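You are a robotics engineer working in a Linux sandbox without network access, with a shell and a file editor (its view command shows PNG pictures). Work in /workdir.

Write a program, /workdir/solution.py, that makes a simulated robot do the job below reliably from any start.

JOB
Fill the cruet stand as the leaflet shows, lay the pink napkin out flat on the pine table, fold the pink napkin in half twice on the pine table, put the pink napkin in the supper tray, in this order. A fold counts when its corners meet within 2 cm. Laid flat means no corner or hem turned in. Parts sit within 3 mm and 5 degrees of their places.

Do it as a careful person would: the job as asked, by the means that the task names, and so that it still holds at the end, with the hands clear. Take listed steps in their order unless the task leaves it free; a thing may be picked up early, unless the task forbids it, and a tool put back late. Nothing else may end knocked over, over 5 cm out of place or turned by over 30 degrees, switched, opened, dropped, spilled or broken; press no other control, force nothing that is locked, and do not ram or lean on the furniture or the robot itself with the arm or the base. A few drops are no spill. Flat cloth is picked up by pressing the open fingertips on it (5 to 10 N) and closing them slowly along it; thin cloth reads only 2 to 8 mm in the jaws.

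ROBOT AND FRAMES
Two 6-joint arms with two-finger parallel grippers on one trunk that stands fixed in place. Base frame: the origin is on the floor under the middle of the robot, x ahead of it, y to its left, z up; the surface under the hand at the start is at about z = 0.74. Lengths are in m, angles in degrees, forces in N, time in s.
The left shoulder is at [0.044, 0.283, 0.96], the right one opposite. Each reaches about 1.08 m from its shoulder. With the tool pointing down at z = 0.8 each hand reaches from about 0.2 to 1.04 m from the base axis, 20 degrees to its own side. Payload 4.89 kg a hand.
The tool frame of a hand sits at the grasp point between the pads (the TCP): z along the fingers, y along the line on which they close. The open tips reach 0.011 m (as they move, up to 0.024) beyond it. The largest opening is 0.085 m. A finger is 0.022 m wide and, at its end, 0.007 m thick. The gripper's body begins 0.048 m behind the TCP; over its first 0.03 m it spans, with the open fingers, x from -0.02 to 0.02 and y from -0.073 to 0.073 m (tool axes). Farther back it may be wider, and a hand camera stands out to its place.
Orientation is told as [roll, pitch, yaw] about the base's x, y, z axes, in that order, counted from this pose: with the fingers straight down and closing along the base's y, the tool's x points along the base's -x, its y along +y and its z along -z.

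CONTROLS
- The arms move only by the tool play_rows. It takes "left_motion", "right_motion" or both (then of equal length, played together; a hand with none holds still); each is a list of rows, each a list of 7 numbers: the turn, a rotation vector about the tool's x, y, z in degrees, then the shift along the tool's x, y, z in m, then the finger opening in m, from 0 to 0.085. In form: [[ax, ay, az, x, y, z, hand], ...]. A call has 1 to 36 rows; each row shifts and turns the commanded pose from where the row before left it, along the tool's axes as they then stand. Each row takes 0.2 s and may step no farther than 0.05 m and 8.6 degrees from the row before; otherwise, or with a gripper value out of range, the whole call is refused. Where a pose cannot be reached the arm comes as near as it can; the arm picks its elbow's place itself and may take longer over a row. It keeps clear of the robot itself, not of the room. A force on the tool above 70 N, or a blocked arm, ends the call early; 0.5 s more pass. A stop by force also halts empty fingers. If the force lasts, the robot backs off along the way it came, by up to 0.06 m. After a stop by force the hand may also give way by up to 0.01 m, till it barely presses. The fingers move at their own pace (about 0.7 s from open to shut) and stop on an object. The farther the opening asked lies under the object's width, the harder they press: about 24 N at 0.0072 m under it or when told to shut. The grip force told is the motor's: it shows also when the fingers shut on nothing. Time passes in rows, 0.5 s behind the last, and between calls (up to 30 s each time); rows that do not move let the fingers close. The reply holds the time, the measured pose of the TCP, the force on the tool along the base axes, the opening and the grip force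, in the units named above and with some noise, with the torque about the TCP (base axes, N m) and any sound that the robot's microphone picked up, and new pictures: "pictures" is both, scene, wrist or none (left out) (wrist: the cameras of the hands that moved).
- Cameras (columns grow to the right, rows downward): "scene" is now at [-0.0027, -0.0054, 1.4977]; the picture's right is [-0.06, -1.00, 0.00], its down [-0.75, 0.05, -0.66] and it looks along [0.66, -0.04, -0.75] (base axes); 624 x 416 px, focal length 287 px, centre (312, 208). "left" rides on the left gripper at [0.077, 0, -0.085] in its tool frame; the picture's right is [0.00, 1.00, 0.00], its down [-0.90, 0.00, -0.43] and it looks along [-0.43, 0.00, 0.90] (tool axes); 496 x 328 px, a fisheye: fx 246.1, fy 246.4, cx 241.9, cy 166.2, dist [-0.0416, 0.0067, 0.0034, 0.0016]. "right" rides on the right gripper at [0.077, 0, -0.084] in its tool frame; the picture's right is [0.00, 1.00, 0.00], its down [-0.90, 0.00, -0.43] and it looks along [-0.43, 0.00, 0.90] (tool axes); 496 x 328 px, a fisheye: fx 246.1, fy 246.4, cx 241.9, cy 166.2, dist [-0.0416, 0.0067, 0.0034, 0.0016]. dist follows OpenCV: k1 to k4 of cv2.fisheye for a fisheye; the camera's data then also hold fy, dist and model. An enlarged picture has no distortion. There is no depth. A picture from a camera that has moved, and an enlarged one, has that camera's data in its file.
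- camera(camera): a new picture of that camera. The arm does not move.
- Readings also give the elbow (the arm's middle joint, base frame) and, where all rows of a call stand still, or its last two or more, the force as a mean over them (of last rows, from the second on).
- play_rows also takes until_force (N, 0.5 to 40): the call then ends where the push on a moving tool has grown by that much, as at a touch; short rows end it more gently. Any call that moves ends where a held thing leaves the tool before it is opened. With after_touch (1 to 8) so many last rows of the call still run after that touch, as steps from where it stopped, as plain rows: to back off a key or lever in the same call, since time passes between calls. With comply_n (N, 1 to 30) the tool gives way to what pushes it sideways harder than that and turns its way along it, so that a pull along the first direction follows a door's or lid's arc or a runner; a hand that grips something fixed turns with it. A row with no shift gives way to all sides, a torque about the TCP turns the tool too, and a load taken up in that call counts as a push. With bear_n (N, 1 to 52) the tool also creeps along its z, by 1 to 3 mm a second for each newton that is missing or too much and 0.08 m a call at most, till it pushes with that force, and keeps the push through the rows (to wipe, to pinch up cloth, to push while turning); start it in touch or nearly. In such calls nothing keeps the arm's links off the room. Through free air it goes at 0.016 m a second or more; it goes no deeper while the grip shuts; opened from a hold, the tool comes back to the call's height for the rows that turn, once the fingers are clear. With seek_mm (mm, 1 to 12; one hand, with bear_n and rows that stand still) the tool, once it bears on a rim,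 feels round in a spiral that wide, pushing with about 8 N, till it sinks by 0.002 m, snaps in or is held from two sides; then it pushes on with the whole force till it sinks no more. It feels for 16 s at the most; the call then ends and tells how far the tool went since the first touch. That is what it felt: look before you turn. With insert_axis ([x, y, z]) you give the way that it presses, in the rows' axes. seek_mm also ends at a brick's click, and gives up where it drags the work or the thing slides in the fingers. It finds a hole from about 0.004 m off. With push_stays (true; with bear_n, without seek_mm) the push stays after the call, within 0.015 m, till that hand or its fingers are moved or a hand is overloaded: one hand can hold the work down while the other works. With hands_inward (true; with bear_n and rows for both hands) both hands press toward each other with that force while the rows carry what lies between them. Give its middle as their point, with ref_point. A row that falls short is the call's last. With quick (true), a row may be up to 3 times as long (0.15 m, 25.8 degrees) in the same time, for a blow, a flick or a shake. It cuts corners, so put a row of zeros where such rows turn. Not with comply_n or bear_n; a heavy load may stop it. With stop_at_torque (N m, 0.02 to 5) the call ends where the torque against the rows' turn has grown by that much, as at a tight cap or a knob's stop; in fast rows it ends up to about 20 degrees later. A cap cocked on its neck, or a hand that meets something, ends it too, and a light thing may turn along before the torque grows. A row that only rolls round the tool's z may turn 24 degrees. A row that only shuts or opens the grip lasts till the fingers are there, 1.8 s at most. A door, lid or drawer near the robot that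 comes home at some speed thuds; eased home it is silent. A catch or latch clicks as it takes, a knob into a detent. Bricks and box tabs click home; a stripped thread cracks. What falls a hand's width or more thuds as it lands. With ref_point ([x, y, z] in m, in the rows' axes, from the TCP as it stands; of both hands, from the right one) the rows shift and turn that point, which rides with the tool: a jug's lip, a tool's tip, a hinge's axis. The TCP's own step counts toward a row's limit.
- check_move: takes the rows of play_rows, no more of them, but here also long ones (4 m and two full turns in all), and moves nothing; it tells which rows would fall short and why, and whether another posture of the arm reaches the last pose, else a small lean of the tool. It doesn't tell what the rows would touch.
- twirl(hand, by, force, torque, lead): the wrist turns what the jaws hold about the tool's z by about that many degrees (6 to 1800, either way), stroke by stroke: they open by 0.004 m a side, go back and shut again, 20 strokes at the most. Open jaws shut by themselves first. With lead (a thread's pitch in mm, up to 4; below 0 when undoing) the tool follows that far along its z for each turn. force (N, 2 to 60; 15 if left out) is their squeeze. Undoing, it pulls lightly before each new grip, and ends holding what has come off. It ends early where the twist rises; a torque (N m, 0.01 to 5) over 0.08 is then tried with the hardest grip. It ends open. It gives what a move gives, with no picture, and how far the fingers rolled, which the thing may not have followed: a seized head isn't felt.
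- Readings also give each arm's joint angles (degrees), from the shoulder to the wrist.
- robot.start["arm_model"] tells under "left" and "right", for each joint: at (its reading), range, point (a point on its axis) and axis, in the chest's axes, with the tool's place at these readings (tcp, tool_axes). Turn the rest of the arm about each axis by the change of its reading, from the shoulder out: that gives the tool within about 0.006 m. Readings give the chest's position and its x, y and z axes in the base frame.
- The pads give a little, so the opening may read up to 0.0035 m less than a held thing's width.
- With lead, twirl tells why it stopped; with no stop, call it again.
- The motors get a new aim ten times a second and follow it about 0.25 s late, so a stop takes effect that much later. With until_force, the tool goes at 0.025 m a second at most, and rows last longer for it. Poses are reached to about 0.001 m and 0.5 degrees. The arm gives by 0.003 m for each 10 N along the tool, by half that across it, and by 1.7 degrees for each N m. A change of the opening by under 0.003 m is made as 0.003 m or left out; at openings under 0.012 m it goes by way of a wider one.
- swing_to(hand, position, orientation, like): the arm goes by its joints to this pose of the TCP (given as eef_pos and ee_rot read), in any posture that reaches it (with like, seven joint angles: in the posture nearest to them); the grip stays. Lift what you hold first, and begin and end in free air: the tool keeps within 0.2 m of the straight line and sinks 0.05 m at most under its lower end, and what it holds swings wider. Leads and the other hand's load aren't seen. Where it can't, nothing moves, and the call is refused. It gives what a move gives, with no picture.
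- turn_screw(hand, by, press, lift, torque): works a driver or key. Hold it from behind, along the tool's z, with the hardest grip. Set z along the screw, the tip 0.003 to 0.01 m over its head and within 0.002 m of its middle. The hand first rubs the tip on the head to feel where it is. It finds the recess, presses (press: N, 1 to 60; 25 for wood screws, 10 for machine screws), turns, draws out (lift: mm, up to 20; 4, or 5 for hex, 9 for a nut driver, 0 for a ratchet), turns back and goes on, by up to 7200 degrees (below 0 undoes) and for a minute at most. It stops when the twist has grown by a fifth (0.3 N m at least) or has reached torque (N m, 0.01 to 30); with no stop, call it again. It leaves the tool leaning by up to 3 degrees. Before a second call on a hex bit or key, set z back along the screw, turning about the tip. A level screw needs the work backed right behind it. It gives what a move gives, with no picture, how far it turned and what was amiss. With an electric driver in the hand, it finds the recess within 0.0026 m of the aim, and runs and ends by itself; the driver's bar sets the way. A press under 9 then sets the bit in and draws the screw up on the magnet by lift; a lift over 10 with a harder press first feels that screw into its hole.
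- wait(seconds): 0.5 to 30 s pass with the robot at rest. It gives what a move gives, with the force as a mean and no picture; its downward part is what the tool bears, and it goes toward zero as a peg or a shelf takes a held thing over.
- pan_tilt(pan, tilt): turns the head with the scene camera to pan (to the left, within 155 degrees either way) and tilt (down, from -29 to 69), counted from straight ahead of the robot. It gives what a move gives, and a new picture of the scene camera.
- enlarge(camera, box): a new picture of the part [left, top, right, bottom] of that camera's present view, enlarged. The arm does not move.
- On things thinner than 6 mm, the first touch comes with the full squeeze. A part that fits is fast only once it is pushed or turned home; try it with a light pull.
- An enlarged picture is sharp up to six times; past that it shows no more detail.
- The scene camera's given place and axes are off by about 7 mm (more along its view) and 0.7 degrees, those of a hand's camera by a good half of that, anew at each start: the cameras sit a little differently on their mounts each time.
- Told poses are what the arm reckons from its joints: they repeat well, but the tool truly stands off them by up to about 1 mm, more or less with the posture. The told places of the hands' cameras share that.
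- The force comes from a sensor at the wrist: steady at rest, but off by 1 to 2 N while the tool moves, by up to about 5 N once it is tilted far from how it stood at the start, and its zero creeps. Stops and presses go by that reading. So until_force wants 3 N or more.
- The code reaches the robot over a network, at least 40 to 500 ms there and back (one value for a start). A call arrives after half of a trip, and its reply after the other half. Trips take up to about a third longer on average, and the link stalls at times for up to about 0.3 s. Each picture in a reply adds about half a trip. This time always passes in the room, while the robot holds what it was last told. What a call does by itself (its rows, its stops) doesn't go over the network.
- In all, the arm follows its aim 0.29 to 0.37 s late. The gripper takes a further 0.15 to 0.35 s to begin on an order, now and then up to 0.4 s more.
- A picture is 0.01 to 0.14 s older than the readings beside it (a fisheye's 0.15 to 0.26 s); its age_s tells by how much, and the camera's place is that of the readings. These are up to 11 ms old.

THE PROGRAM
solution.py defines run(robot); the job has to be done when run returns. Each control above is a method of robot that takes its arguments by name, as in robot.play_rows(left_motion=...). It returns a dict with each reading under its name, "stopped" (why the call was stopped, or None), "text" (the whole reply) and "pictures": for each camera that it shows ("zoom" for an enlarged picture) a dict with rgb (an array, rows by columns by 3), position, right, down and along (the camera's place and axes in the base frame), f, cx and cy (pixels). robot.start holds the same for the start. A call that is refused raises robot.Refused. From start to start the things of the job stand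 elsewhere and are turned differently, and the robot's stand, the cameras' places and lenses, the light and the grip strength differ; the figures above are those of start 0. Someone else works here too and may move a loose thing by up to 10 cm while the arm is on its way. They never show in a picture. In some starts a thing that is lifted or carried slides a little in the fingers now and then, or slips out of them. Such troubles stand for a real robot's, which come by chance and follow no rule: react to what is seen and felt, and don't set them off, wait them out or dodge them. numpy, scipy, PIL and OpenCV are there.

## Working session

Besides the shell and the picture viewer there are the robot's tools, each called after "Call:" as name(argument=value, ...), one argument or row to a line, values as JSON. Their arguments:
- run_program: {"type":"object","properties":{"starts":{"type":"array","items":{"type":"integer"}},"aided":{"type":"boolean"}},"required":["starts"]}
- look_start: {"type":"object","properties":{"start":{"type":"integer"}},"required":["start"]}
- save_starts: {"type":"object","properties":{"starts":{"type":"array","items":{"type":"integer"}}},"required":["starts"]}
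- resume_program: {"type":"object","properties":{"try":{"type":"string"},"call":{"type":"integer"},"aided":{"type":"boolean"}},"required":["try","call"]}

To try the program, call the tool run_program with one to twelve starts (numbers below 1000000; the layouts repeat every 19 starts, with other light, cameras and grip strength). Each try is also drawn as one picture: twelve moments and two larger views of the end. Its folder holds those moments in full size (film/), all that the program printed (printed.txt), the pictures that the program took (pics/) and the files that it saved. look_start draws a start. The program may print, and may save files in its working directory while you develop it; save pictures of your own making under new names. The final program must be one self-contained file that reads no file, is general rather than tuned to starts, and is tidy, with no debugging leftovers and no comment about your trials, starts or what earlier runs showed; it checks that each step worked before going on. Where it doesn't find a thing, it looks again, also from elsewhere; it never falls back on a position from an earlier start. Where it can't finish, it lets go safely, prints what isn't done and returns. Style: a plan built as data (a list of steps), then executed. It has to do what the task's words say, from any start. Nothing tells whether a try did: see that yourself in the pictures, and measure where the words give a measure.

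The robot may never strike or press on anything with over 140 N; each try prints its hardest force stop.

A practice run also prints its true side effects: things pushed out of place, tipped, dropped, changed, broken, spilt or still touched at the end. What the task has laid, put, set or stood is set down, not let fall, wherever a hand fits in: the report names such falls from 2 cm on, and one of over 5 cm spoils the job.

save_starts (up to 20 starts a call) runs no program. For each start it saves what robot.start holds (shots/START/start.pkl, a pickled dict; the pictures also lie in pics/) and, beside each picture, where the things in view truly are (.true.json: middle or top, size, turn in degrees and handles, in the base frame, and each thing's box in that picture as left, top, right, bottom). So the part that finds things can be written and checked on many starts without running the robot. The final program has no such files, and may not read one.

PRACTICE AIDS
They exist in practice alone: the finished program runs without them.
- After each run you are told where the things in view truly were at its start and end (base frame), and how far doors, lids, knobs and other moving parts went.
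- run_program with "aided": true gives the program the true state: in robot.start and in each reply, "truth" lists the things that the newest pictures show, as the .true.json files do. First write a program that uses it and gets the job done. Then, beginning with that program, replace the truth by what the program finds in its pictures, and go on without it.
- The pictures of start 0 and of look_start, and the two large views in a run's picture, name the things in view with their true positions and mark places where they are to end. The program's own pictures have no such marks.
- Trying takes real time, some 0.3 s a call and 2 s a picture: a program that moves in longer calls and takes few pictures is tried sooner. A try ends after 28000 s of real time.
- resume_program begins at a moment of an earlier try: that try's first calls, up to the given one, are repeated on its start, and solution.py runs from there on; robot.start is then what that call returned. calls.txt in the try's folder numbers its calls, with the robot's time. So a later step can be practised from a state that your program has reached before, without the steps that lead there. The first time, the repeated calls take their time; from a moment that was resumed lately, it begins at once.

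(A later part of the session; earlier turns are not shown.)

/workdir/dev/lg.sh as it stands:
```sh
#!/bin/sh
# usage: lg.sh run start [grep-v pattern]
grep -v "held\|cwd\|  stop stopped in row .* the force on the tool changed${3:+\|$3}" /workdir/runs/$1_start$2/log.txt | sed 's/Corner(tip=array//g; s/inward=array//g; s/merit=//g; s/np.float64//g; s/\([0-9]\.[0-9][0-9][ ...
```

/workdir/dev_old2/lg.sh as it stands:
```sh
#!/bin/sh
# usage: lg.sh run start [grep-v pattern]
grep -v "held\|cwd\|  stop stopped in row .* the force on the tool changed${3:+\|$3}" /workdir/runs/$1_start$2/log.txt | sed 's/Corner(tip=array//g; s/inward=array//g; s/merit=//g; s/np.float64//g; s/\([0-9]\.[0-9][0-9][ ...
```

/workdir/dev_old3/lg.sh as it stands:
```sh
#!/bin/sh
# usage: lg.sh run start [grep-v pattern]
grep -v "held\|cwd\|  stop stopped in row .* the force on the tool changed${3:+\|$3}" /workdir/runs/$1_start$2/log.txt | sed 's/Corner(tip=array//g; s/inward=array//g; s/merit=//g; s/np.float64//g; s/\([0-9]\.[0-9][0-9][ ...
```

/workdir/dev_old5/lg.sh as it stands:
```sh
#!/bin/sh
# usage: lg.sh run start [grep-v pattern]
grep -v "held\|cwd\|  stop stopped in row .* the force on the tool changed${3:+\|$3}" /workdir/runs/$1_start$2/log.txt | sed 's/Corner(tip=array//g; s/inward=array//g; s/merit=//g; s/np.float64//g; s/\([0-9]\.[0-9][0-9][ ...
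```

```bash
cd /workdir && cat dev/p5_*.py dev/p6_*.py
```

```text
# ---------------------------------------------------------------- the hand among the things

def hand_boxes(opening):
    """Fingers, gripper, camera and wrist as boxes in the tool's frame: ranges of x, y and z."""
    tip, gap = fingertip(opening), opening / 2
    fingers = [((-half, half), (side * gap, side * (gap + thick)), reach) for side in (-1, 1)
               for half, thick, reach in ((0.011, 0.0075, (tip - 0.038, tip)), (0.014, 0.03, (-0.045, tip - 0.036)))]
    span = 0.056 + 0.2 * opening
    return fingers + [((-0.02, 0.02), (-span, span), (-0.078, -0.045)), ((-0.04, 0.04), (-0.063, 0.063), (-0.15, -0.078)),
                      ((0.04, 0.1), (-0.022, 0.022), (-0.12, -0.068)), ((-0.05, 0.05), (-0.05, 0.05), (-0.3, -0.15))]


def hand_solids(pose, oversize):
    boxes = [box_corners(*box) for box in hand_boxes(pose.opening)]
    return [pose.position + (box + oversize * np.sign(box - box.mean(0))) @ pose.axes.T for box in boxes]


def finger_solids(pose):
    """What of the hand its own camera sees."""
    return hand_solids(pose, 0.0015)[:5]


def hand_points(pose):
    """Points on the hand's underside."""
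    upright = pose.axes[2, 2] < -0.85
    points = [box_corners(*(np.linspace(*span, int(abs(span[1] - span[0]) / 0.012) + 2) for span in (x, y)),
                          z[1:] if upright else np.linspace(*z, 3)) for x, y, z in hand_boxes(pose.opening)]
    return pose.position + np.vstack(points) @ pose.axes.T


def room_left(points, posts):
    """The least gap between the points and upright posts, each (x, y, radius, top over the table)."""
    posts = posts[np.all((posts[:, :2] > points[:, :2].min(0) - 0.1) & (posts[:, :2] < points[:, :2].max(0) + 0.1), 1)]
    aside = np.linalg.norm(points[:, None, :2] - posts[:, :2], axis=-1) - posts[:, 2]
    return float(np.min(np.maximum(aside, points[:, 2:] - TABLE_Z - posts[:, 3]), initial=0.06))


def posts_at(places, radius, top):
    places = np.reshape(places, (-1, 2))
    return np.column_stack([places, np.full(len(places), radius), np.full(len(places), top)])


def part_posts(shape, stance):
    if stance.lies():
        radius, length = shape.profile[1][0], shape.profile[-1][1]
        return posts_at(stance.foot[:2] + np.outer(np.linspace(0.01, length - 0.01, 6), stance.axes[:2, 2]), radius + 0.002, 2 * radius)
    return np.vstack([posts_at(stance.foot[:2], radius, stance.foot[2] - TABLE_Z + height) for radius, height in shape.profile[1:]])


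def tray_posts(tray):
    corners = tray.corners(TRAY_HALF - 0.005)
    return np.vstack([posts_at(np.linspace(a, b, 24), 0.007, TRAY_RIM) for a, b in zip(corners, np.roll(corners, 1, 0))])


class Scene:
    """What is known of the table and the things on it."""

    def __init__(self, rig):
        self.rig = rig
        self.wood = {}                                  # the table's colour in each hand's camera
        self.table = self.grid = self.leaflet = self.stand = None
        self.tray = self.tray_home = None               # it has a home while it stands aside
        self.loose = {}                                 # the stances of the parts on the table
        self.ruled_out = {name: [] for name in PARTS}   # stances that a closer look has not borne out
        self.hold = None                                # the part that is in the fingers
        self.seated = []                                # the parts that are in their places
        self.cloth = np.empty((0, 2))                   # points that the napkin covers
        self.bed = None                                 # the frame at the table's edge where it is spread and folded
        self.misses = 0                                 # how many rounds of spreading it have failed in a row
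        self.share_to_beat = 0.0                        # if less of it lies open than this, the last round brought no gain
        self.open_way = None                            # from its middle to where its four corners come together

    def posts(self, without=(), cloth=True):
        """All that stands on the table, as posts."""
        posts = [posts_at(self.cloth if cloth else [], 0.008, 0.04)]
        stances = dict(self.loose)
        if self.stand:
            stances.update({name: Stance(foot_in(self.stand, name)) for name in self.seated})
            block = box_corners(np.linspace(-0.115, 0.115, 17), (-0.026, 0.0, 0.026), [0])[:, :2]
            handle = np.linspace([-HANDLE_HALF, HANDLE_ROW], [HANDLE_HALF, HANDLE_ROW], 11)
            posts += [posts_at(self.stand.to_base(block), 0.011, STAND_TOP), posts_at(self.stand.to_base(handle), 0.0035, HANDLE_TOP)]
        posts += [part_posts(PARTS[name].shape, stance) for name, stance in stances.items() if name not in without]
        if self.tray:
            posts.append(tray_posts(self.tray))
        if self.leaflet:
            for top in np.linspace(0.03, LEAFLET_TOP, 7):
                row = np.linspace([-LEAFLET_HALF, LEAFLET_LEAN * top], [LEAFLET_HALF, LEAFLET_LEAN * top], 22)
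                posts.append(posts_at(self.leaflet.to_base(row), 0.012, top))
            posts.append(posts_at(self.leaflet.to_base(box_corners((-0.17, 0.0, 0.17), (0.14, 0.18), [0])[:, :2]), 0.05, LEAFLET_TOP))
        return np.vstack(posts)

    def is_open_table(self, xy, margin=0.0):
        """Which places lie on the table's top and not behind the leaflet, as the scene camera sees it."""
        inside = self.table.holds(xy, TABLE_HALF - margin)
        if self.leaflet:
            camera = self.leaflet.to_local(self.rig.camera_now("scene").position)
            local = self.leaflet.to_local(xy)
            crossing = camera[0] + (local[..., 0] - camera[0]) * -camera[1] / np.maximum(local[..., 1] - camera[1], 1e-3)
            inside &= ~((local[..., 1] > -0.005 - margin) & (np.abs(crossing) < LEAFLET_HALF + 0.02 + margin))
        return inside

    def travel(self, goals, load=0.0):
        """Bring hands to poses over the table, round the leaflet and each other; load is how far what they hold hangs under the TCP."""
        posts = self.posts()
        starts = {hand: self.rig.aim[hand] for hand in goals}
        goals = {hand: completed(goal, starts[hand]) for hand, goal in goals.items()}
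        apart = sum(SIDE[hand] * (starts[hand].position[1] + goals[hand].position[1]) / 2 for hand in goals)
        aside = max(0.3 - apart, 0.0) / 2 if len(goals) > 1 else 0.0

        def route(hand, back):
            start, goal = starts[hand], goals[hand]
            halfway = turn_about([0, 0, 1], (yaw_of(goal.axes) - yaw_of(start.axes)) / 2) @ start.axes
            top = max(start.position[2], goal.position[2])
            ends = [np.append(pose.position[:2], top) for pose in (start, goal)]
            ends = [end if reach_to_spare(hand, end, pose.axes) > 0.003 else pose.position for end, pose in zip(ends, (start, goal))]
            middle = np.append((ends[0] + ends[1])[:2] / 2 + [-back, aside * SIDE[hand]], top)
            return [start._replace(position=ends[0]), Pose(middle, halfway, goal.opening), goal._replace(position=ends[1]), goal]

        def room(path):
            between = [a._replace(position=a.position + part * (b.position - a.position), axes=(a, b)[part > 0.5].axes)
                       for a, b in zip(path[:2], path[1:3]) for part in (0.2, 0.4, 0.6, 0.8, 1.0)][:-1]
            return min(0.015, *(room_left(np.vstack([hand_points(pose), pose.position - [0, 0, load]]), posts) for pose in between))

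        self.rig.go({hand: max((route(hand, back) for back in (0.0, 0.08, 0.16, 0.3)), key=room) for hand in goals}, rest=2)
        self.rig.take_bearings(goals)

    def lift_hands(self, hands):
        """Raise the hands over all that stands on the table but the leaflet, and turn the fingers straight down."""
        aims = {hand: self.rig.aim[hand] for hand in hands}
        self.rig.move({hand: [Pose(at_height(aim.position, max(aim.position[2] - TABLE_Z, 0.16)), tool_axes(yaw_of(aim.axes)))]
                       for hand, aim in aims.items()})

    def park(self, hands=HANDS):
        """Take the hands out of the scene camera's view of the table."""
        places = {hand: np.array([0.4, 0.54 * SIDE[hand], 1.1]) for hand in hands}
        away = [hand for hand in hands if distance(self.rig.pose(hand).position, places[hand]) > 0.02]
        if away:
            self.lift_hands(away)
            self.travel({hand: Pose(places[hand], tool_axes()) for hand in away})

    def find_table(self):
        self.park()
        for pan, tilt in ((None, None), (0, 46), (0, 35), (20, 46), (-20, 46)):
            if pan is not None:
                self.rig.turn_head(pan, tilt)
            view = self.rig.picture("scene")
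            self.table = find_table(view)
            if self.table and view.shows(at_height(self.table.corners(TABLE_HALF), 0.0), 8).all():
                break
        if not self.table:
            raise Trouble("the pine table is not in sight")

    def calibrate(self):
        """Learn how the cameras sit on their mounts, from pictures of the table's grain out of many poses."""
        rig, pictures = self.rig, []
        for yaw, height, ahead in ((0, 0.28, -0.14), (70, 0.21, -0.11), (0, 0.16, -0.09), (-70, 0.21, -0.17)):
            self.travel({hand: Pose(at_height(self.table.to_base([ahead, 0.05 + 0.27 * SIDE[hand]]), height),
                                    tool_axes(yaw, 10), WIDE_OPEN) for hand in HANDS})
            pictures += [(hand, rig.picture(hand).picture) for hand in HANDS]
        self.park()
        overhead = [("scene", view.picture) for view in self.scene_views()]
        grid = Grid.over(self.table.corners(TABLE_HALF - 0.01), 0.002)

        def taken_by(*cameras):
            return [(camera, picture) for camera, picture in pictures + overhead if camera in cameras]

        def views_of(*cameras):
            return [View(picture, rig.errors[camera]) for camera, picture in taken_by(*cameras)]

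        for hand in HANDS:
            rig.errors, _ = align_on_grain(taken_by(hand), rig.errors, [hand], grid)
        rig.errors["scene"] = aim_on_grain([picture for _, picture in overhead], views_of(*HANDS), grid)
        for _ in range(2):
            rig.errors, agreement = align_on_grain(pictures + overhead, rig.errors, [*HANDS, "scene"], grid)
        note("calibrated", agreement, np.degrees(rig.errors["scene"][:3]))
        if agreement < 0.75:
            raise Trouble("the cameras' pictures of the table do not agree")
        self.wood = {hand: wood_colour(np.array([log_colours(view.rgb[::4, ::4]) for view in views_of(hand)])) for hand in HANDS}
        table = fit_table(views_of(*HANDS), find_table(rig.picture("scene")) or self.table)
        if not table:
            raise Trouble("the table's near edge is not in sight")
        self.table, self.grid = table, Grid.over(table.corners(TABLE_HALF), 0.004)

    def scene_views(self):
        return [self.rig.close_up("scene", box_around(self.table.to_base([0.0, across]), (TABLE_HALF[0], 0.24), 0.05))
                for across in (0.42, 0.0, -0.42)]

    def hand_sight(self, hand, view):
        """This view of the hand's camera, sorted by colour, without the fingers."""
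        return Sight([view], [colour_shares(view, self.wood[hand])]).without(finger_solids(self.rig.pose(hand)))

    def sight_from_above(self):
        """The table as the hands' cameras see it from several places over it."""
        sight = Sight([])
        for ahead, across in ((-0.24, 0.42), (-0.24, 0.17), (-0.02, 0.17), (-0.02, 0.42)):
            self.travel({hand: Pose(at_height(self.table.to_base([ahead, across * SIDE[hand]]), 0.31), tool_axes(), WIDE_OPEN) for hand in HANDS})
            for hand in HANDS:
                sight += self.hand_sight(hand, self.rig.picture(hand))
        self.park()
        return sight

    def look_over(self, *wanted):
        """Find all things anew with the scene camera. What is wanted and not seen is then sought with the hands' cameras."""
        self.park()
        sight, known = Sight(self.scene_views()), self.stand
        self.leaflet = find_leaflet(sight, self.grid) or self.leaflet
        self.stand, self.tray, self.loose, self.cloth = None, None, {}, np.empty((0, 2))
        self.take_in(sight, CLEAR_MATCH)
        if self.missing(wanted):
            self.take_in(self.sight_from_above() + sight, FAINT_MATCH)
        self.ruled_out.update({name: [] for name in self.missing(wanted) if name in PARTS})
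        if known and self.stand and self.stand.is_near(known, 0.01, 6):
            self.stand = known
        if self.missing(wanted):
            raise Trouble(f"the {self.missing(wanted)[0]} is nowhere to be seen")

    def missing(self, wanted):
        found = {"stand": self.stand, "tray": self.tray, "napkin": len(self.cloth), **self.loose}
        return [name for name in wanted if not found.get(name)]

    def take_in(self, sight, least):
        """Add what this sight shows to the things found so far."""
        allowed = self.is_open_table(self.grid.xy)
        self.tray = self.tray or find_tray(sight, self.grid)
        self.stand = self.stand or find_stand(sight, self.grid, allowed, self.seated)
        if self.stand:
            sight = sight.without(stand_contents(self.stand, self.seated))
        for name in self.missing(set(PARTS) - set(self.seated)):
            stance = find_part(sight, self.grid, self.is_open_table(self.grid.xy, 0.022), name, self.ruled_out[name], least)
            if stance:
                self.loose[name] = stance
        cloth = None if len(self.cloth) else cloth_mask(sight, self.grid, 0.015, allowed)
        if cloth is not None:
            self.cloth = self.grid.xy[::3, ::3][cloth[::3, ::3]]
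            for stance in self.loose.values():
                self.cloth = self.cloth[np.linalg.norm(self.cloth - stance.foot[:2], axis=1) > 0.03]


def survey(scene):
    scene.find_table()
    scene.calibrate()
    scene.look_over("stand", "tray", "napkin", *PARTS)


# ---------------------------------------------------------------- handling the parts

LOOK_HEIGHT, CARRY_HEIGHT = 0.155, 0.122
GRIP_PLAY, RELEASE_PLAY = 0.02, 0.008
FALLEN_PITCH = -30


class Hold(namedtuple("Hold", "name hand width foot axes")):
    """A part in the fingers: their opening, and the part's foot and axes in the tool's frame."""

    @classmethod
    def of(cls, rig, name, hand, stance):
        pose = rig.pose(hand)
        return cls(name, hand, pose.opening, pose.axes.T @ (stance.foot - pose.position), pose.axes.T @ stance.axes)

    def stance(self, rig):
        pose = rig.pose(self.hand)
        return Stance(pose.position + pose.axes @ self.foot, pose.axes @ self.axes)

    def lasts(self, rig):
        return abs(rig.width(self.hand) - self.width) < 0.005

    def standing(self, foot, axes):
        """The pose nearest to these axes in which the part stands upright with its foot at this point."""
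        top = axes @ self.axes[:, 2]
        axes = turn_about(np.cross(top, [0, 0, 1]), np.degrees(np.arccos(min(top[2], 1.0)))) @ axes
        return Pose(foot - axes @ self.foot, axes)


def grip_pose(shape, foot, yaw, pitch, play):
    axes = tool_axes(yaw, pitch)
    tips = foot + [0, 0, shape.tips + 0.011 * abs(np.sin(np.radians(pitch)))]
    return Pose(tips - axes[:, 2] * fingertip(shape.held), axes, shape.held + play)


def best_grip(hand, shape, foot, pitch, play, posts):
    """(merit, pose) of the way round to hold a part at this place that leaves the hand the most room."""
    options = [(-1.0, None)]
    for yaw in range(-120, 121, 10):
        pose = grip_pose(shape, foot, yaw, pitch, play)
        if reach_to_spare(hand, pose.position + [0, 0, CARRY_HEIGHT + 0.01], pose.axes) > 0.004:
            room = room_left(hand_points(pose), posts)
            options.append((min(room, 0.008) + 0.1 * min(room, 0.025) - 1e-5 * abs(yaw) - 2e-4 * abs(pitch), pose))
    return max(options, key=lambda option: option[0])


def best_seating(scene, name, hand, pitch):
    """(merit, pose) of the hand that holds the part in its place."""
    posts = scene.posts(without=[name, "mustard pot"] if PARTS[name].shape is LID else [name])
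    return best_grip(hand, PARTS[name].shape, foot_in(scene.stand, name), pitch, RELEASE_PLAY, posts)


def choose_grip(scene, name):
    """The hand and its poses for taking the part, if it is on the table, and for setting it into the stand."""
    options = []
    for hand, pitch in itertools.product(HANDS, (0, -15, -28)):
        take = put = best_seating(scene, name, hand, pitch)
        if name in scene.loose:
            take = best_grip(hand, PARTS[name].shape, scene.loose[name].foot, pitch, GRIP_PLAY, scene.posts(without=[name]))
        options.append((min(take[0], put[0]), hand, take[1], put[1]))
        if options[-1][0] > 0.004:
            break
    merit, *choice = max(options, key=lambda option: option[0])
    if merit < -0.02:
        raise Trouble(f"no hand can reach both the {name} and its place")
    return choice


def hand_edges(scene, hand, points, solids=()):
    """The edges in a close-up of these points from the hand's camera."""
    rig = scene.rig
    return Edges(rig.close_up(hand, points), [*finger_solids(rig.pose(hand)), *solids])


def close_on(scene, name, hand, pose, width):
    """Go down to the pose by feel, and close the fingers on the part, which has this width there."""
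    rig = scene.rig
    if rig.move({hand: [pose]}, until_force=4):
        raise Trouble(f"the fingers met something on their way down to the {name}")
    rig.grip({hand: 0.0})
    rig.go({hand: [Pose()]})
    note("grip", name, rig.width(hand))
    if abs(rig.width(hand) - width + 0.001) > 0.004:
        raise Trouble(f"the fingers did not close on the {name}")


def take_part(scene, name, hand, pose):
    """Look at the upright part from close by, close the fingers on it and note how it sits in them."""
    rig, shape, foot = scene.rig, PARTS[name].shape, scene.loose[name].foot
    height = shape.profile[-1][1]
    scene.park(set(HANDS) - {hand})
    scene.travel({hand: pose._replace(position=at_height(pose.position, LOOK_HEIGHT), opening=0.07)})
    seen, support = fit_part(hand_edges(scene, hand, box_around(foot, 0.04, height)), shape, foot, 0.012)
    note("look", name, seen, support)
    if support < 0.65:
        scene.ruled_out[name].append(scene.loose[name])
        raise Trouble(f"the {name} is not where it was")
    pose = pose._replace(position=pose.position + seen - foot)
    above = pose.position + [0, 0, height - shape.tips + 0.008]
    rig.go({hand: [pose._replace(position=at_height(above, LOOK_HEIGHT))]})
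    rig.go({hand: [Pose(np.maximum(above, at_height(above, 0.13)))]})
    close_on(scene, name, hand, pose, shape.held)
    foot, support = fit_part(hand_edges(scene, hand, box_around(seen, 0.03, height)), shape, seen, 0.005)
    note("held", name, foot, support, mm(foot - seen))
    if support < 0.5:
        raise Trouble(f"the {name} does not sit well in the fingers")
    del scene.loose[name]
    scene.hold = Hold.of(rig, name, hand, Stance(foot))


def set_on_table(scene, keep_free=()):
    """Stand the held part on the freest spot near the hand, away from the places to keep free, and let it go.

    For a part that was taken lying, the fingers then point toward the robot.
    """
    rig, hold, posts = scene.rig, scene.hold, np.vstack([scene.posts(), posts_at(keep_free, 0.0, 0.0)])
    hand = hold.hand
    axes = rig.aim[hand].axes if hold.axes[2, 2] < -0.7 else tool_axes(0, FALLEN_PITCH + 90)

    def holding(spot, height):
        return hold.standing(at_height(spot, height), axes)._replace(opening=0.0)

    def merit(spot):
        low, high = holding(spot, 0.0), holding(spot, CARRY_HEIGHT)
        return (min(reach_to_spare(hand, pose.position, pose.axes) - 0.02 for pose in (low, high)) > 0,
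                min(room_left(hand_points(low._replace(opening=0.07)), posts), 0.025)
                + room_left(at_height([spot], 0.0), posts) - 0.02 * distance(spot, rig.aim[hand].position[:2]))

    spots = Grid((0.45, -0.3), (0.85, 0.55), 0.03).xy.reshape(-1, 2)
    spot = max(spots[scene.is_open_table(spots, 0.08) & ~scene.tray.holds(spots, TRAY_HALF)], key=merit)
    rig.go({hand: [raised(rig.aim[hand], max(TABLE_Z + CARRY_HEIGHT - hold.stance(rig).foot[2], 0.0))]}, speed=0.15)
    over = holding(spot, CARRY_HEIGHT)
    scene.travel({hand: over._replace(axes=tool_axes(yaw_of(axes)))}, load=hold.foot[2])
    rig.go({hand: [over, holding(spot, 0.025)]}, speed=0.12)
    rig.move({hand: [holding(spot, -0.01)]}, until_force=4)
    note("set on table", hold.stance(rig))
    scene.hold, scene.loose[hold.name] = None, Stance(at_height(spot, 0.0))
    rig.let_go([hand], 0.07)
    rig.move({hand: [raised(rig.aim[hand], CARRY_HEIGHT)]})


def fallen_grip(hand, shape, stance):
    """The pose for taking a fallen part by its waist, with the hand leaning over its top."""
    radius, length = shape.profile[1]
    yaw = -SIDE[hand] * np.clip(-SIDE[hand] * heading(-stance.axes[:, 2]), -150, 179)
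    axes = tool_axes(yaw, FALLEN_PITCH)
    waist = stance.foot + 0.6 * length * stance.axes[:, 2]
    tips = waist + axes[:, 2] * (radius - 0.009) / -axes[2, 2]
    return Pose(tips - axes[:, 2] * fingertip(2 * radius), axes, 2 * radius + 0.024)


def clear_the_way(scene, points):
    """Set aside the upright parts that stand where a hand with these points has to go."""
    for name, stance in list(scene.loose.items()):
        if not stance.lies() and room_left(points, part_posts(PARTS[name].shape, stance)) < 0.006:
            hand, taking, _ = choose_grip(scene, name)
            take_part(scene, name, hand, taking)
            set_on_table(scene, points[:, :2])


def stand_up(scene, name):
    """Take a part that has fallen over, turn it upright and set it on the table."""
    rig, shape, expected = scene.rig, PARTS[name].shape, scene.loose[name]
    middle = at_height(expected.foot + 0.03 * expected.axes[:, 2], LOOK_HEIGHT)
    hand = max(HANDS, key=lambda hand: reach_to_spare(hand, middle))
    scene.travel({hand: Pose(middle, tool_axes(wrap(heading(expected.axes[:, 2]) + 90, 180)), WIDE_OPEN)})
    sight = scene.hand_sight(hand, rig.close_up(hand, box_around(middle, 0.11, 0.06))).without(stand_contents(scene.stand, scene.seated))
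    stance = find_part(sight, Grid.around(middle, 0.08, 0.004), True, name, [], FAINT_MATCH)
    note("fallen", expected, stance)
    if not stance or not stance.lies():
        scene.ruled_out[name].append(expected)
        return

    def merit(hand):
        pose = fallen_grip(hand, shape, stance)
        return min(reach_to_spare(hand, raised(pose, CARRY_HEIGHT).position, pose.axes), 0.05) + 0.05 * (pose.axes[:2, 2] @ -stance.axes[:2, 2])

    hand = max(HANDS, key=merit)
    pose = fallen_grip(hand, shape, stance)
    scene.loose[name] = stance
    clear_the_way(scene, hand_points(pose))
    scene.park(set(HANDS) - {hand})
    scene.travel({hand: raised(pose, CARRY_HEIGHT)})
    rig.go({hand: [raised(pose, CARRY_HEIGHT), raised(pose, 0.09)]}, speed=0.12)
    close_on(scene, name, hand, pose, 2 * shape.profile[1][0])
    del scene.loose[name]
    aligned = Frame(rig.tips(hand)[:2], yaw_of(pose.axes) + 180)
    body = aligned.to_local(stance.foot + stance.axes[:, 2] * shape.profile[1][1] / 2)
    scene.hold = Hold.of(rig, name, hand, Stance.fallen(shape, Frame(aligned.to_base([body[0], 0.0]), aligned.yaw)))
    set_on_table(scene)


# ---------------------------------------------------------------- filling the stand

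def sight_place(scene, reach):
    """Where the held part's foot is to go, as the hand's camera sees it now; or None."""
    hold = scene.hold
    if not hold.lasts(scene.rig):
        raise Trouble(f"the {hold.name} has slipped out of the fingers")
    part, solids = PARTS[hold.name], part_solids(PARTS[hold.name].shape, *hold.stance(scene.rig))
    if part.shape is LID:
        pot = foot_in(scene.stand, "mustard pot")
        seen, support = fit_part(hand_edges(scene, hold.hand, box_around(pot, 0.04, 0.05), solids), POT, pot, reach, STAND_TOP)
        note("hole", hold.name, seen, support)
        return at_height(seen, part.seat) if support > 0.6 else None
    near = Frame(scene.stand.to_base([np.clip(part.hole, -0.04, 0.04), 0.0]), scene.stand.yaw)
    edges = hand_edges(scene, hold.hand, at_height(near.corners((0.095, 0.045)), STAND_TOP), solids + stand_contents(scene.stand, scene.seated))
    stand, support = refit_stand(edges, scene.stand, reach)
    note("hole", hold.name, foot_in(stand, hold.name), stand.yaw, support)
    if support < 0.55:
        return None
    scene.stand = stand
    return foot_in(stand, hold.name)


def set_in_place(scene, axes):
    """Carry the held part over its place, with the tool about in these axes, and lower it until it stands there."""
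    rig, name, hand = scene.rig, scene.hold.name, scene.hold.hand
    part, goal = PARTS[name], foot_in(scene.stand, name)
    depth = 0.006 if part.shape is LID else STAND_TOP - part.seat

    def holding(height):
        return {hand: [scene.hold.standing(goal + [0, 0, height], axes)]}

    def way_left():
        return scene.hold.stance(rig).foot[2] - goal[2]

    rig.go({hand: [raised(rig.aim[hand], CARRY_HEIGHT)]}, speed=0.15)
    scene.travel({hand: holding(CARRY_HEIGHT - part.seat)[hand][0]}, load=scene.hold.foot[2])
    goal = sight_place(scene, 0.01)
    if goal is None:
        raise Trouble("the stand is not where it was")
    rig.go(holding(CARRY_HEIGHT - part.seat), speed=0.12)
    rig.go(holding(depth + 0.03), speed=0.12)
    rig.settle([hand])
    again = sight_place(scene, 0.004)
    goal = goal if again is None else again
    rig.go(holding(depth + 0.015), speed=0.06)
    rig.settle([hand])
    rig.move(holding(-0.005), speed=0.01, until_force=4)
    note("down", name, scene.hold.stance(rig).foot - goal)
    if way_left() > depth - 0.003:
        rig.move({hand: [Pose()] * 3}, bear_n=8, seek_mm=3, insert_axis=(rig.aim[hand].axes.T @ [0, 0, -1]).tolist())
        note("sought", name, scene.hold.stance(rig).foot - goal, rig.reading["text"][:600])
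    elif way_left() > 0.002:
        rig.move({hand: [raised(rig.aim[hand], -way_left() - 0.003)]}, speed=0.01, until_force=8)
        note("pushed", name, scene.hold.stance(rig).foot - goal)
    if way_left() > max(depth - 0.002, 0.006):
        raise Trouble(f"the {name} does not go into its place")
    scene.hold = None
    rig.grip({hand: part.shape.held + RELEASE_PLAY})
    rig.go({hand: [Pose()]})
    rig.persist({hand: [Pose(at_height(rig.aim[hand].position, LOOK_HEIGHT + 0.01))]}, speed=0.12)


def is_in_place(scene, name, hand, pose):
    """Whether the hand's camera, over this pose, sees the part in its place."""
    part, goal = PARTS[name], foot_in(scene.stand, name)
    scene.travel({hand: Pose(at_height(pose.position, LOOK_HEIGHT + 0.01), pose.axes, 0.07)})
    edges = hand_edges(scene, hand, box_around(goal, 0.035, part.seat + part.shape.profile[-1][1]))
    seen, support = fit_part(edges, part.shape, goal, 0.005, STAND_TOP - part.seat)
    note("seated", name, seen - goal, support)
    return support > 0.65 and distance(seen, goal) < 0.004


def seat_part(scene, name):
    if name not in scene.loose or scene.stand.holds(scene.loose[name].foot, STAND_HALF):
        hand, _, seating = choose_grip(scene, name)
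        if is_in_place(scene, name, hand, seating):
            scene.loose.pop(name, None)
            scene.seated.append(name)
            return
        scene.look_over(name, "stand", "tray")
    if scene.loose[name].lies():
        stand_up(scene, name)
        scene.look_over(name, "stand", "tray")
        if scene.loose[name].lies():
            raise Trouble(f"the {name} does not stand upright")
    hand, taking, seating = choose_grip(scene, name)
    take_part(scene, name, hand, taking)
    set_in_place(scene, seating.axes)
    if not is_in_place(scene, name, hand, seating):
        raise Trouble(f"the {name} does not sit in its place")
    scene.seated.append(name)
```

Call:
run_program(
  starts=[4,7,8,9,10,11],
  aided=true,
)

```text
start 4: the program ran to its end; ended at 625 s after 372 calls; force stops 0; side effects: none; picture: runs/051_start4/film.png
truly, at the start (base frame, m): cruet stand middle [0.784, 0.389, 0.779], turned -109.0 degrees; salt pot middle [0.591, 0.169, 0.773], turned -102.0 degrees; pepper pot middle [0.583, 0.302, 0.773], turned 34.0 degrees; vinegar bottle middle [0.543, 0.388, 0.789], turned -69.0 degrees; oil bottle middle [0.605, 0.377, 0.789], turned 178.0 degrees; mustard pot middle [0.623, 0.569, 0.761], turned 112.0 degrees; mustard lid middle [0.455, 0.445, 0.753], turned -162.0 degrees; pink napkin middle [0.556, 0.035, 0.76], its own corners [[0.59, 0.12, 0.741], [0.626, 0.009, 0.741], [0.524, -0.072, 0.741], [0.423, 0.09, 0.741]], 30% lying open; pine table top [0.75, 0.03, 0.74], turned -90.0 degrees; supper tray top [0.707, -0.247, 0.744], turned -99.0 degrees; supper tray middle [0.707, -0.247, 0.749], turned -99.0 degrees
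truly, at the end (base frame, m): cruet stand middle [0.784, 0.389, 0.779], turned -109.0 degrees; salt pot middle [0.812, 0.483, 0.781], turned -29.0 degrees; pepper pot middle [0.797, 0.439, 0.781], turned -116.0 degrees; vinegar bottle middle [0.783, 0.394, 0.797], turned -75.0 degrees; oil bottle middle [0.766, 0.346, 0.797], turned -155.0 degrees; mustard pot middle [0.749, 0.299, 0.769], turned 148.0 degrees; mustard lid middle [0.749, 0.299, 0.796], turned -92.0 degrees; pink napkin middle [0.703, -0.246, 0.747], its own corners [[0.641, -0.162, 0.754], [0.67, -0.183, 0.749], [0.646, -0.161, 0.751], [0.639, -0.168, 0.757]], 27% lying open; pine table top [0.75, 0.03, 0.74], turned -90.0 degrees; supper tray top [0.707, -0.247, 0.744], turned -99.0 degrees
The job is done.

start 7: the program ran to its end; ended at 524 s after 332 calls; force stops 0; side effects: none; picture: runs/051_start7/film.png
truly, at the start (base frame, m): cruet stand middle [0.867, 0.292, 0.779], turned -78.0 degrees; salt pot middle [0.699, 0.424, 0.773], turned 141.0 degrees; pepper pot middle [0.724, 0.284, 0.773], turned 6.0 degrees; vinegar bottle middle [0.842, 0.018, 0.789], turned -110.0 degrees; oil bottle middle [0.575, 0.426, 0.789], turned 169.0 degrees; mustard pot middle [0.753, 0.109, 0.761], turned 17.0 degrees; mustard lid middle [0.591, 0.304, 0.753], turned 75.0 degrees; pink napkin middle [0.721, -0.087, 0.758], its own corners [[0.741, 0.001, 0.741], [0.802, -0.091, 0.741], [0.671, -0.199, 0.741], [0.583, -0.063, 0.741]], 28% lying open; pine table top [0.85, -0.07, 0.74], turned -90.0 degrees; supper tray top [0.787, -0.4, 0.744], turned -89.0 degrees; supper tray middle [0.787, -0.4, 0.749], turned -89.0 degrees
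truly, at the end (base frame, m): cruet stand middle [0.867, 0.292, 0.779], turned -78.0 degrees; salt pot middle [0.842, 0.388, 0.781], turned 172.0 degrees; pepper pot middle [0.852, 0.342, 0.781], turned -43.0 degrees; vinegar bottle middle [0.862, 0.296, 0.797], turned -105.0 degrees; oil bottle middle [0.872, 0.247, 0.797], turned -131.0 degrees; mustard pot middle [0.883, 0.196, 0.769], turned -25.0 degrees; mustard lid middle [0.883, 0.196, 0.796], turned 5.0 degrees; pink napkin middle [0.791, -0.396, 0.747], its own corners [[0.711, -0.326, 0.745], [0.717, -0.327, 0.749], [0.715, -0.328, 0.746], [0.714, -0.334, 0.746]], 26% lying open; pine table top [0.85, -0.07, 0.74], turned -90.0 degrees; supper tray top [0.787, -0.4, 0.744], turned -89.0 degrees
The job is done.

start 8: the program ran to its end; ended at 559 s after 365 calls; force stops 0; side effects: none; picture: runs/051_start8/film.png
truly, at the start (base frame, m): cruet stand middle [0.857, 0.245, 0.779], turned 88.0 degrees; salt pot middle [0.755, 0.301, 0.773], turned -58.0 degrees; pepper pot middle [0.673, 0.173, 0.773], turned 31.0 degrees; vinegar bottle middle [0.612, 0.318, 0.789], turned -97.0 degrees; oil bottle middle [0.652, 0.05, 0.789], turned 93.0 degrees; mustard pot middle [0.534, 0.359, 0.761], turned 156.0 degrees; mustard lid middle [0.884, 0.067, 0.753], turned 44.0 degrees; pink napkin middle [0.667, -0.105, 0.76], its own corners [[0.669, -0.018, 0.741], [0.739, -0.109, 0.741], [0.617, -0.198, 0.741], [0.544, -0.1, 0.741]], 24% lying open; pine table top [0.8, -0.07, 0.74], turned -90.0 degrees; supper tray top [0.732, -0.38, 0.744], turned -107.0 degrees; supper tray middle [0.732, -0.38, 0.749], turned -107.0 degrees
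truly, at the end (base frame, m): cruet stand middle [0.857, 0.245, 0.779], turned 88.0 degrees; salt pot middle [0.856, 0.147, 0.781], turned -58.0 degrees; pepper pot middle [0.857, 0.192, 0.781], turned -39.0 degrees; vinegar bottle middle [0.86, 0.24, 0.797], turned -97.0 degrees; oil bottle middle [0.862, 0.29, 0.797], turned 143.0 degrees; mustard pot middle [0.863, 0.34, 0.769], turned -154.0 degrees; mustard lid middle [0.863, 0.34, 0.796], turned 145.0 degrees; pink napkin middle [0.736, -0.378, 0.747], its own corners [[0.686, -0.286, 0.745], [0.689, -0.287, 0.748], [0.688, -0.288, 0.747], [0.689, -0.291, 0.746]], 26% lying open; pine table top [0.8, -0.07, 0.74], turned -90.0 degrees; supper tray top [0.732, -0.382, 0.744], turned -107.0 degrees
Could not set the pepper pot in its place in the cruet stand: the pepper pot does not sit in its place.
The job is done.

start 9: the program ran to its end; ended at 565 s after 358 calls; force stops 0; side effects: none; picture: runs/051_start9/film.png
truly, at the start (base frame, m): cruet stand middle [0.822, 0.24, 0.779], turned 71.0 degrees; salt pot middle [0.599, 0.257, 0.773], turned -67.0 degrees; pepper pot middle [0.619, 0.36, 0.773], turned 115.0 degrees; vinegar bottle middle [0.683, 0.481, 0.789], turned -63.0 degrees; oil bottle middle [0.626, 0.076, 0.789], turned 74.0 degrees; mustard pot middle [0.614, 0.437, 0.761], turned -121.0 degrees; mustard lid middle [0.504, 0.373, 0.753], turned -22.0 degrees; pink napkin middle [0.692, -0.046, 0.758], its own corners [[0.682, 0.04, 0.741], [0.766, -0.027, 0.741], [0.656, -0.159, 0.741], [0.554, -0.06, 0.741]], 27% lying open; pine table top [0.8, -0.02, 0.74], turned -90.0 degrees; supper tray top [0.772, -0.305, 0.744], turned -81.0 degrees; supper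 tray middle [0.772, -0.305, 0.749], turned -81.0 degrees
truly, at the end (base frame, m): cruet stand middle [0.822, 0.239, 0.779], turned 71.0 degrees; salt pot middle [0.793, 0.144, 0.781], turned -67.0 degrees; pepper pot middle [0.807, 0.187, 0.781], turned 36.0 degrees; vinegar bottle middle [0.822, 0.234, 0.797], turned -73.0 degrees; oil bottle middle [0.838, 0.281, 0.797], turned 104.0 degrees; mustard pot middle [0.854, 0.329, 0.769], turned -81.0 degrees; mustard lid middle [0.853, 0.329, 0.796], turned 48.0 degrees; pink napkin middle [0.774, -0.327, 0.747], its own corners [[0.691, -0.265, 0.75], [0.688, -0.265, 0.745], [0.694, -0.262, 0.752], [0.693, -0.267, 0.751]], 26% lying open; pine table top [0.8, -0.02, 0.74], turned -90.0 degrees; supper tray top [0.775, -0.328, 0.744], turned -82.0 degrees
The job is done.

start 10: the program ran to its end; ended at 575 s after 362 calls; force stops 0; side effects: none; picture: runs/051_start10/film.png
truly, at the start (base frame, m): cruet stand middle [0.786, 0.172, 0.779], turned -93.0 degrees; salt pot middle [0.529, 0.266, 0.773], turned 67.0 degrees; pepper pot middle [0.682, 0.272, 0.773], turned 39.0 degrees; vinegar bottle middle [0.487, 0.14, 0.789], turned -157.0 degrees; oil bottle middle [0.584, 0.035, 0.789], turned 106.0 degrees; mustard pot middle [0.519, 0.354, 0.761], turned -43.0 degrees; mustard lid middle [0.499, 0.064, 0.753], turned -114.0 degrees; pink napkin middle [0.618, -0.11, 0.759], its own corners [[0.664, -0.044, 0.741], [0.677, -0.149, 0.741], [0.505, -0.168, 0.741], [0.518, -0.013, 0.741]], 29% lying open; pine table top [0.75, -0.07, 0.74], turned -90.0 degrees; supper tray top [0.736, -0.369, 0.744], turned -69.0 degrees; cruet leaflet middle [0.985, 0.164, 0.873],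 turned -91.0 degrees; supper tray middle [0.736, -0.369, 0.749], turned -69.0 degrees
truly, at the end (base frame, m): cruet stand middle [0.786, 0.172, 0.779], turned -93.0 degrees; salt pot middle [0.787, 0.27, 0.781], turned 67.0 degrees; pepper pot middle [0.785, 0.226, 0.781], turned -30.0 degrees; vinegar bottle middle [0.782, 0.176, 0.797], turned -157.0 degrees; oil bottle middle [0.779, 0.126, 0.797], turned 156.0 degrees; mustard pot middle [0.777, 0.076, 0.769], turned 6.0 degrees; mustard lid middle [0.776, 0.076, 0.796], turned -35.0 degrees; pink napkin middle [0.738, -0.364, 0.747], its own corners [[0.64, -0.328, 0.745], [0.644, -0.323, 0.747], [0.641, -0.327, 0.746], [0.641, -0.329, 0.746]], 27% lying open; pine table top [0.75, -0.07, 0.74], turned -90.0 degrees; supper tray top [0.736, -0.371, 0.744], turned -69.0 degrees
The job is done.

start 11: the program ran to its end; ended at 515 s after 330 calls; force stops 0; side effects: none; picture: runs/051_start11/film.png
truly, at the start (base frame, m): cruet stand middle [0.73, 0.506, 0.779], turned 11.0 degrees; salt pot middle [0.561, 0.293, 0.773], turned 1.0 degrees; pepper pot middle [0.511, 0.41, 0.773], turned -54.0 degrees; vinegar bottle middle [0.501, 0.172, 0.789], turned 53.0 degrees; oil bottle middle [0.502, 0.473, 0.789], turned -106.0 degrees; mustard pot middle [0.772, 0.365, 0.761], turned 79.0 degrees; mustard lid middle [0.595, 0.13, 0.753], turned 17.0 degrees; pink napkin middle [0.678, 0.022, 0.758], its own corners [[0.676, 0.105, 0.741], [0.752, 0.014, 0.741], [0.7, -0.103, 0.741], [0.538, 0.028, 0.741]], 29% lying open; pine table top [0.8, 0.03, 0.74], turned -90.0 degrees; supper tray top [0.69, -0.359, 0.744], turned -109.0 degrees
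truly, at the end (base frame, m): cruet stand middle [0.73, 0.506, 0.779], turned 11.0 degrees; salt pot middle [0.634, 0.485, 0.781], turned 1.0 degrees; pepper pot middle [0.678, 0.492, 0.781], turned -104.0 degrees; vinegar bottle middle [0.725, 0.501, 0.797], turned -17.0 degrees; oil bottle middle [0.775, 0.512, 0.797], turned -137.0 degrees; mustard pot middle [0.824, 0.52, 0.769], turned 78.0 degrees; mustard lid middle [0.825, 0.52, 0.796], turned 26.0 degrees; pink napkin middle [0.691, -0.352, 0.747], its own corners [[0.64, -0.26, 0.745], [0.645, -0.26, 0.748], [0.64, -0.263, 0.746], [0.643, -0.266, 0.746]], 26% lying open; pine table top [0.8, 0.03, 0.74], turned -90.0 degrees; supper tray top [0.69, -0.359, 0.744], turned -109.0 degrees
The job is done.
```

```bash
cd /workdir; W=190 dev/lg.sh 051 4 | grep -v "  find\|  stand \|shape? [12]\|  tray 0" | cut -c1-230
```

```text
[0 0s] STEP look over the table
[20 123s] calibrated 0.980 [ 0.818  1.443 -0.508]
[24 160s] STEP set the salt pot in its place in the cruet stand
[26 170s] look salt pot [0.591 0.168 0.74  ] 0.991
[31 185s] grip salt pot 0.031
[35 201s] hole salt pot [0.812 0.481 0.748 ] 251.3 0.855
[39 209s] hole salt pot [0.812 0.482 0.748 ] 251.3 0.794
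[42 224s] down salt pot [-0.000  0.000  0.002]
[43 227s] pushed salt pot [-0.000  0.000  0.002]
[48 238s] seated salt pot [-0.000 -0.000  0.    ] 0.974
[48 238s] STEP set the pepper pot in its place in the cruet stand
[50 244s] look pepper pot [0.583 0.301 0.74  ] 0.886
[55 258s] grip pepper pot 0.031
[59 276s] hole pepper pot [0.798 0.439 0.748 ] 250.6 0.745
[63 286s] hole pepper pot [0.797 0.439  0.748 ] 251.8 0.690
[66 299s] down pepper pot [ 0.     -0.000  0.    ]
[71 309s] seated pepper pot [ 0.    -0.001  0.   ] 0.897
[71 309s] STEP set the vinegar bottle in its place in the cruet stand
[73 316s] look vinegar bottle [0.543 0.387 0.74  ] 0.909
[78 328s] grip vinegar bottle 0.018
[82 341s] hole vinegar bottle [0.781 0.393 0.748 ] 251.5 0.821
[86 350s] hole vinegar bottle [0.782 0.394 0.748 ] 251.3 0.758
[89 362s] down vinegar bottle [0.000 0.000 0.002]
[90 365s] pushed vinegar bottle [0.000 0.000 0.002]
[95 375s] seated vinegar bottle [0.000 0.000 0.    ] 0.953
[95 375s] STEP set the oil bottle in its place in the cruet stand
[97 380s] look oil bottle [0.604 0.376 0.74  ] 0.965
[102 391s] grip oil bottle 0.018
[106 403s] hole oil bottle [0.765 0.346 0.748 ] 251.3 0.85
[110 412s] hole oil bottle [0.765 0.346 0.748 ] 251.3 0.923
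[113 425s] down oil bottle [-0.000 -0.000 -0.000]
[118 436s] seated oil bottle [-0.000 -0.001   0.    ] 0.953
[118 436s] STEP set the mustard pot in its place in the cruet stand
[120 442s] look mustard pot [0.623 0.568 0.74  ] 0.956
[125 457s] grip mustard pot 0.039
[129 472s] hole mustard pot [0.749 0.298  0.748 ] 251.1 0.92
[133 482s] hole mustard pot [0.749 0.298 0.748 ] 251.2 0.904
[136 496s] down mustard pot [-0.000  0.000  0.    ]
[141 507s] seated mustard pot [-0.001  0.000  0.    ] 0.935
[141 507s] STEP set the mustard lid in its place in the cruet stand
[143 513s] look mustard lid [0.455 0.444 0.74  ] 0.966
[148 527s] grip mustard lid 0.014
[152 542s] hole mustard lid [0.748  0.298 0.748 ] 0.95
[156 551s] hole mustard lid [0.748 0.298 0.748 ] 0.907
[159 564s] down mustard lid [ 0.000  0.000 -0.001]
[164 575s] seated mustard lid [-0.001 -0.000  0.    ] 0.916
[164 575s] STEP make room for the napkin
[169 587s]   bed Frame(centre=array([0.400,0.079]),yaw=(0.095)) 0.024 [0. 0.]
[169 587s] STEP lay the napkin out flat
[172 597s] CLOTH area 0.348 open 0.3 top 0.807 [[590,120,1],[626,9,1],[524,-72,1],[423,90,1]] gaps [117,203,170,130,219,191]
[172 597s]   shape? 0 [198,93,157,299] [23,43] 45
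[172 597s]   shape? 0 [198,93,157,299] [23,43] 45
[172 597s]   front Frame(centre=array([0.450,0.008]),yaw=26.482) 0.114 0.322 False 0
[172 597s]   pair (([0.423 ,0.091]),([ 0.767,-0.641]),0.843),([ 0.547,-0.080]),([-0.441, 0.897]),0.475))
[174 605s]   corner seen-expected [1,-2] true-expected [[0,-2,1]]
[179 643s]   pinch left 0.046 1.9
[181 652s] CLOTH area 0.316 open 0.38 top 0.804 [[611,143,1],[625,10,1],[520,-96,1],[460,142,17]] gaps [134,256,152,149,212,246]
[183 667s]   corner seen-expected [0,-1] true-expected [[-1,-2,1]]
[188 725s]   pinch right 0.046 0
[192 745s]   corner seen-expected [-6,14] true-expected [[-6,12,1]]
[197 785s]   pinch right 0.052 1.9
[199 824s]   taut 0.215
[202 863s]   lean 20
[207 881s] CLOTH area 0.844 open 0.76 top 0.761 [[483,236,1],[530,-46,1],[676,-44,1],[688,205,4]] gaps [286,340,207,146,297,249]
[207 881s]   shape? 0 [309,247,309,244] [3,25] 30
[207 881s]   shape? 0 [309,247,309,244] [3,25] 30
[207 881s]   front Frame(centre=array([0.488,0.087]),yaw=2.500) 0.240 0.780 False 0
[209 888s] CLOTH area 0.608 open 0.76 top 0.761 [[483,236,1],[530,-46,1],[676,-44,1],[688,205,4]] gaps [286,340,207,146,297,249]
[209 888s]   beside 0
[220 953s]   TRUE scooped -30 0 [[389,221,32],[414,-60,1],[554,-70,1],[582,190,4]] gaps [284,336,197,140,301,262] top 0.772 tips [[403,199,8],[402,-41,7]]
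[222 981s]   taut 0.248
[225 1021s]   lean 30
[230 1042s] CLOTH area 1.081 open 0.98 top 0.756 [[732,233,1],[691,-55,11],[441,-101,1],[420,204,9]] gaps [291,443,313,254,375,306]
[230 1042s]   shape? 0 [312,312,313,315] [3,21] 23
[230 1042s]   shape? 0 [312,312,313,315] [3,21] 23
[230 1042s]   front Frame(centre=array([0.431,0.052]),yaw=5.238) 0.256 0.999 False 0
[232 1051s] CLOTH area 0.752 open 0.98 top 0.756 [[732,233,1],[691,-55,11],[441,-101,1],[420,204,9]] gaps [291,443,313,254,375,306]
[232 1051s]   beside 0
[243 1110s]   TRUE scooped -30 0 [[694,234,1],[630,-49,10],[389,-70,30],[393,228,26]] gaps [290,432,302,243,365,298] top 0.77 tips [[403,208,7],[403,-49,7]]
[245 1137s]   taut 0.263
[248 1176s]   lean 30
[253 1196s] CLOTH area 1.1 open 1 top 0.746 [[416,243,1],[415,-70,1],[730,-75,2],[732,233,1]] gaps [313,447,316,315,439,308]
[253 1196s]   shape? 0 [311,315,313,316] [2,5] 4
[253 1196s] STEP fold the napkin in half
[256 1202s] CLOTH area 1.1 open 1 top 0.746 [[416,243,1],[415,-70,1],[730,-75,2],[732,233,1]] gaps [313,447,316,315,439,308]
[256 1202s]   shape? 0 [311,315,313,316] [2,5] 4
[258 1209s]   corner seen-expected [3,0] true-expected [[2,1,1]]
[259 1211s]   corner seen-expected [2,0] true-expected [[1,-1,1]]
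[267 1243s]   corner seen-expected [1,-2] true-expected [[-19,1,-9]]
[268 1244s]   corner seen-expected [0,-1] true-expected [[-12,0,-15]]
[272 1269s]   TRUE scooped -30 0 [[389,232,33],[405,-60,2],[674,-91,3],[692,220,1]] gaps [294,432,305,271,401,312] top 0.773 tips [[402,201,7],[403,-45,6]]
[274 1272s]   bites [0.030 0.044] 0.078
[278 1300s]   corner seen-expected [3,-15] true-expected [[3,-16,1]]
[279 1302s]   corner seen-expected [-8,-14] true-expected [[-8,-16,3]]
[281 1326s]   corner seen-expected [-5,18] true-expected [[-8,1,35],[1,0,1]]
[282 1328s]   corner seen-expected [3,-1] true-expected [[-38,16,13],[5,-1,3]]
[282 1328s]   lean 45 gaps [0.     0.003]
[283 1330s]   TRUE landed [[630,219,35],[583,-74,13],[626,-91,3],[639,218,1]] gaps [298,312,35,47,298,309] top 0.775 tips [[609,188,16],[587,-60,16]]
[288 1354s] CLOTH area 0.553 open 0.51 top 0.76 [[640,220,2],[587,-73,20],[626,-91,3],[639,218,1]] gaps [298,311,2,46,296,309]
[288 1354s]   top stripe 0.076 0.078 [318,157,314,157] -0.002
[288 1354s] STEP fold the napkin in half again
[291 1360s] CLOTH area 0.553 open 0.51 top 0.76 [[640,220,2],[587,-73,20],[626,-91,3],[639,218,1]] gaps [298,311,2,46,296,309]
[293 1367s]   corner seen-expected [3,-1] true-expected []
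[294 1369s]   corner seen-expected [2,-1] true-expected []
[300 1421s]   TRUE turned [[383,158,-4],[677,114,20],[695,153,3],[387,157,-8]] gaps [298,312,6,46,295,308] top 0.76 tips [[418,80,57],[655,80,56]]
[303 1429s]   corner seen-expected [1,-1] true-expected [[-17,0,-4],[-13,-1,-8]]
[304 1431s]   corner seen-expected [0,-1] true-expected []
[308 1463s]   TRUE scooped -30 0 [[391,154,30],[674,114,20],[692,153,3],[392,152,26]] gaps [286,302,5,46,285,301] top 0.77 tips [[403,138,8],[403,19,7]]
[310 1468s]   bites [0.031 0.031] 0.078
[314 1507s]   corner seen-expected [0,-1] true-expected [[-16,-40,20],[2,0,3]]
[315 1510s]   corner seen-expected [4,2] true-expected []
[317 1539s]   corner seen-expected [20,-4] true-expected [[-12,-3,34],[-10,-26,9],[2,1,3],[-14,-4,33]]
[318 1542s]   corner seen-expected [2,-2] true-expected []
[318 1542s]   lean 45 gaps [0.019 0.002]
[319 1544s]   TRUE landed [[623,154,34],[625,130,9],[637,157,3],[621,152,33]] gaps [35,34,3,30,33,34] top 0.777 tips [[605,138,16],[610,21,17]]
[322 1571s]   corner seen-expected [-19,0] true-expected [[-29,-30,22],[-19,1,3]]
[323 1574s]   corner seen-expected [0,-1] true-expected []
[325 1602s]   corner seen-expected None true-expected [[-13,-3,33],[-12,-30,14],[1,1,3],[-14,-4,33]]
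[326 1605s]   corner seen-expected [1,-1] true-expected []
[326 1605s]   lean 45 gaps [0.     0.001]
[327 1607s]   TRUE landed [[623,153,33],[624,126,14],[637,157,3],[622,152,33]] gaps [33,33,1,35,32,34] top 0.777 tips [[606,138,16],[613,21,16]]
[332 1634s] CLOTH area 0.280 open 0.26 top 0.761 [[632,156,19],[625,127,9],[638,157,3],[628,156,21]] gaps [31,17,4,33,32,21]
[332 1634s]   top stripe 0.082 0.078 [157,154,159,158] -0.003
[332 1634s] STEP turn the napkin's open corner to the table's edge
[335 1640s] CLOTH area 0.281 open 0.26 top 0.761 [[632,156,19],[625,127,9],[638,157,3],[628,156,21]] gaps [31,17,4,33,32,21]
[335 1640s]   corner 0.240 0.082 -0.04 0.030
[337 1649s] CLOTH area 0.217 open 0.26 top 0.761 [[632,156,19],[625,127,9],[638,157,3],[628,156,21]] gaps [31,17,4,33,32,21]
[337 1649s]   beside 0
[343 1712s]   TRUE slid [[386,38,18],[413,53,8],[382,42,3],[390,35,21]] gaps [32,16,6,33,32,21] top 0.761 tips [[480,460,196],[488,39,48]]
[343 1712s] STEP put the tray back,if it was moved aside
[343 1712s] STEP put the napkin in the tray
[349 1729s] CLOTH area 0.054 open 0.27 top 0.761 [[386,38,18],[413,53,8],[382,42,3],[390,35,21]] gaps [32,16,6,33,32,21]
[349 1729s]   in tray [-242,186] [-144,-103]
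[352 1739s] CLOTH area 0.280 open 0.27 top 0.761 [[386,38,18],[413,53,8],[382,42,3],[390,35,21]] gaps [32,16,6,33,32,21]
[352 1739s]   corner -0.020 -0.035 -0.04 0.030
[358 1781s]   TRUE scooped -40 0 [[385,39,29],[407,53,5],[389,43,23],[386,37,30]] gaps [35,8,2,27,36,10] top 0.77 tips [[479,460,195],[403,46,9]]
[362 1841s]   TRUE hanging [[793,-367,255],[803,-360,221],[796,-364,249],[790,-371,255]] gaps [36,7,5,29,38,11] top 0.995 tips [[479,460,195],[797,-365,228]]
[364 1888s]   TRUE laid [[650,-172,40],[674,-183,14],[656,-173,34],[647,-175,41]] gaps [37,9,4,29,39,12] top 0.781 tips [[479,460,195],[665,-183,20]]
[372 1922s] CLOTH area 0.287 open 0.27 top 0.759 [[641,-162,14],[670,-183,9],[646,-161,11],[639,-168,17]] gaps [36,6,7,33,35,12]
[372 1922s]   in tray [6,-4] [53,36]
[372 1922s] PRINT The job is done.
[372 1922s] END
```

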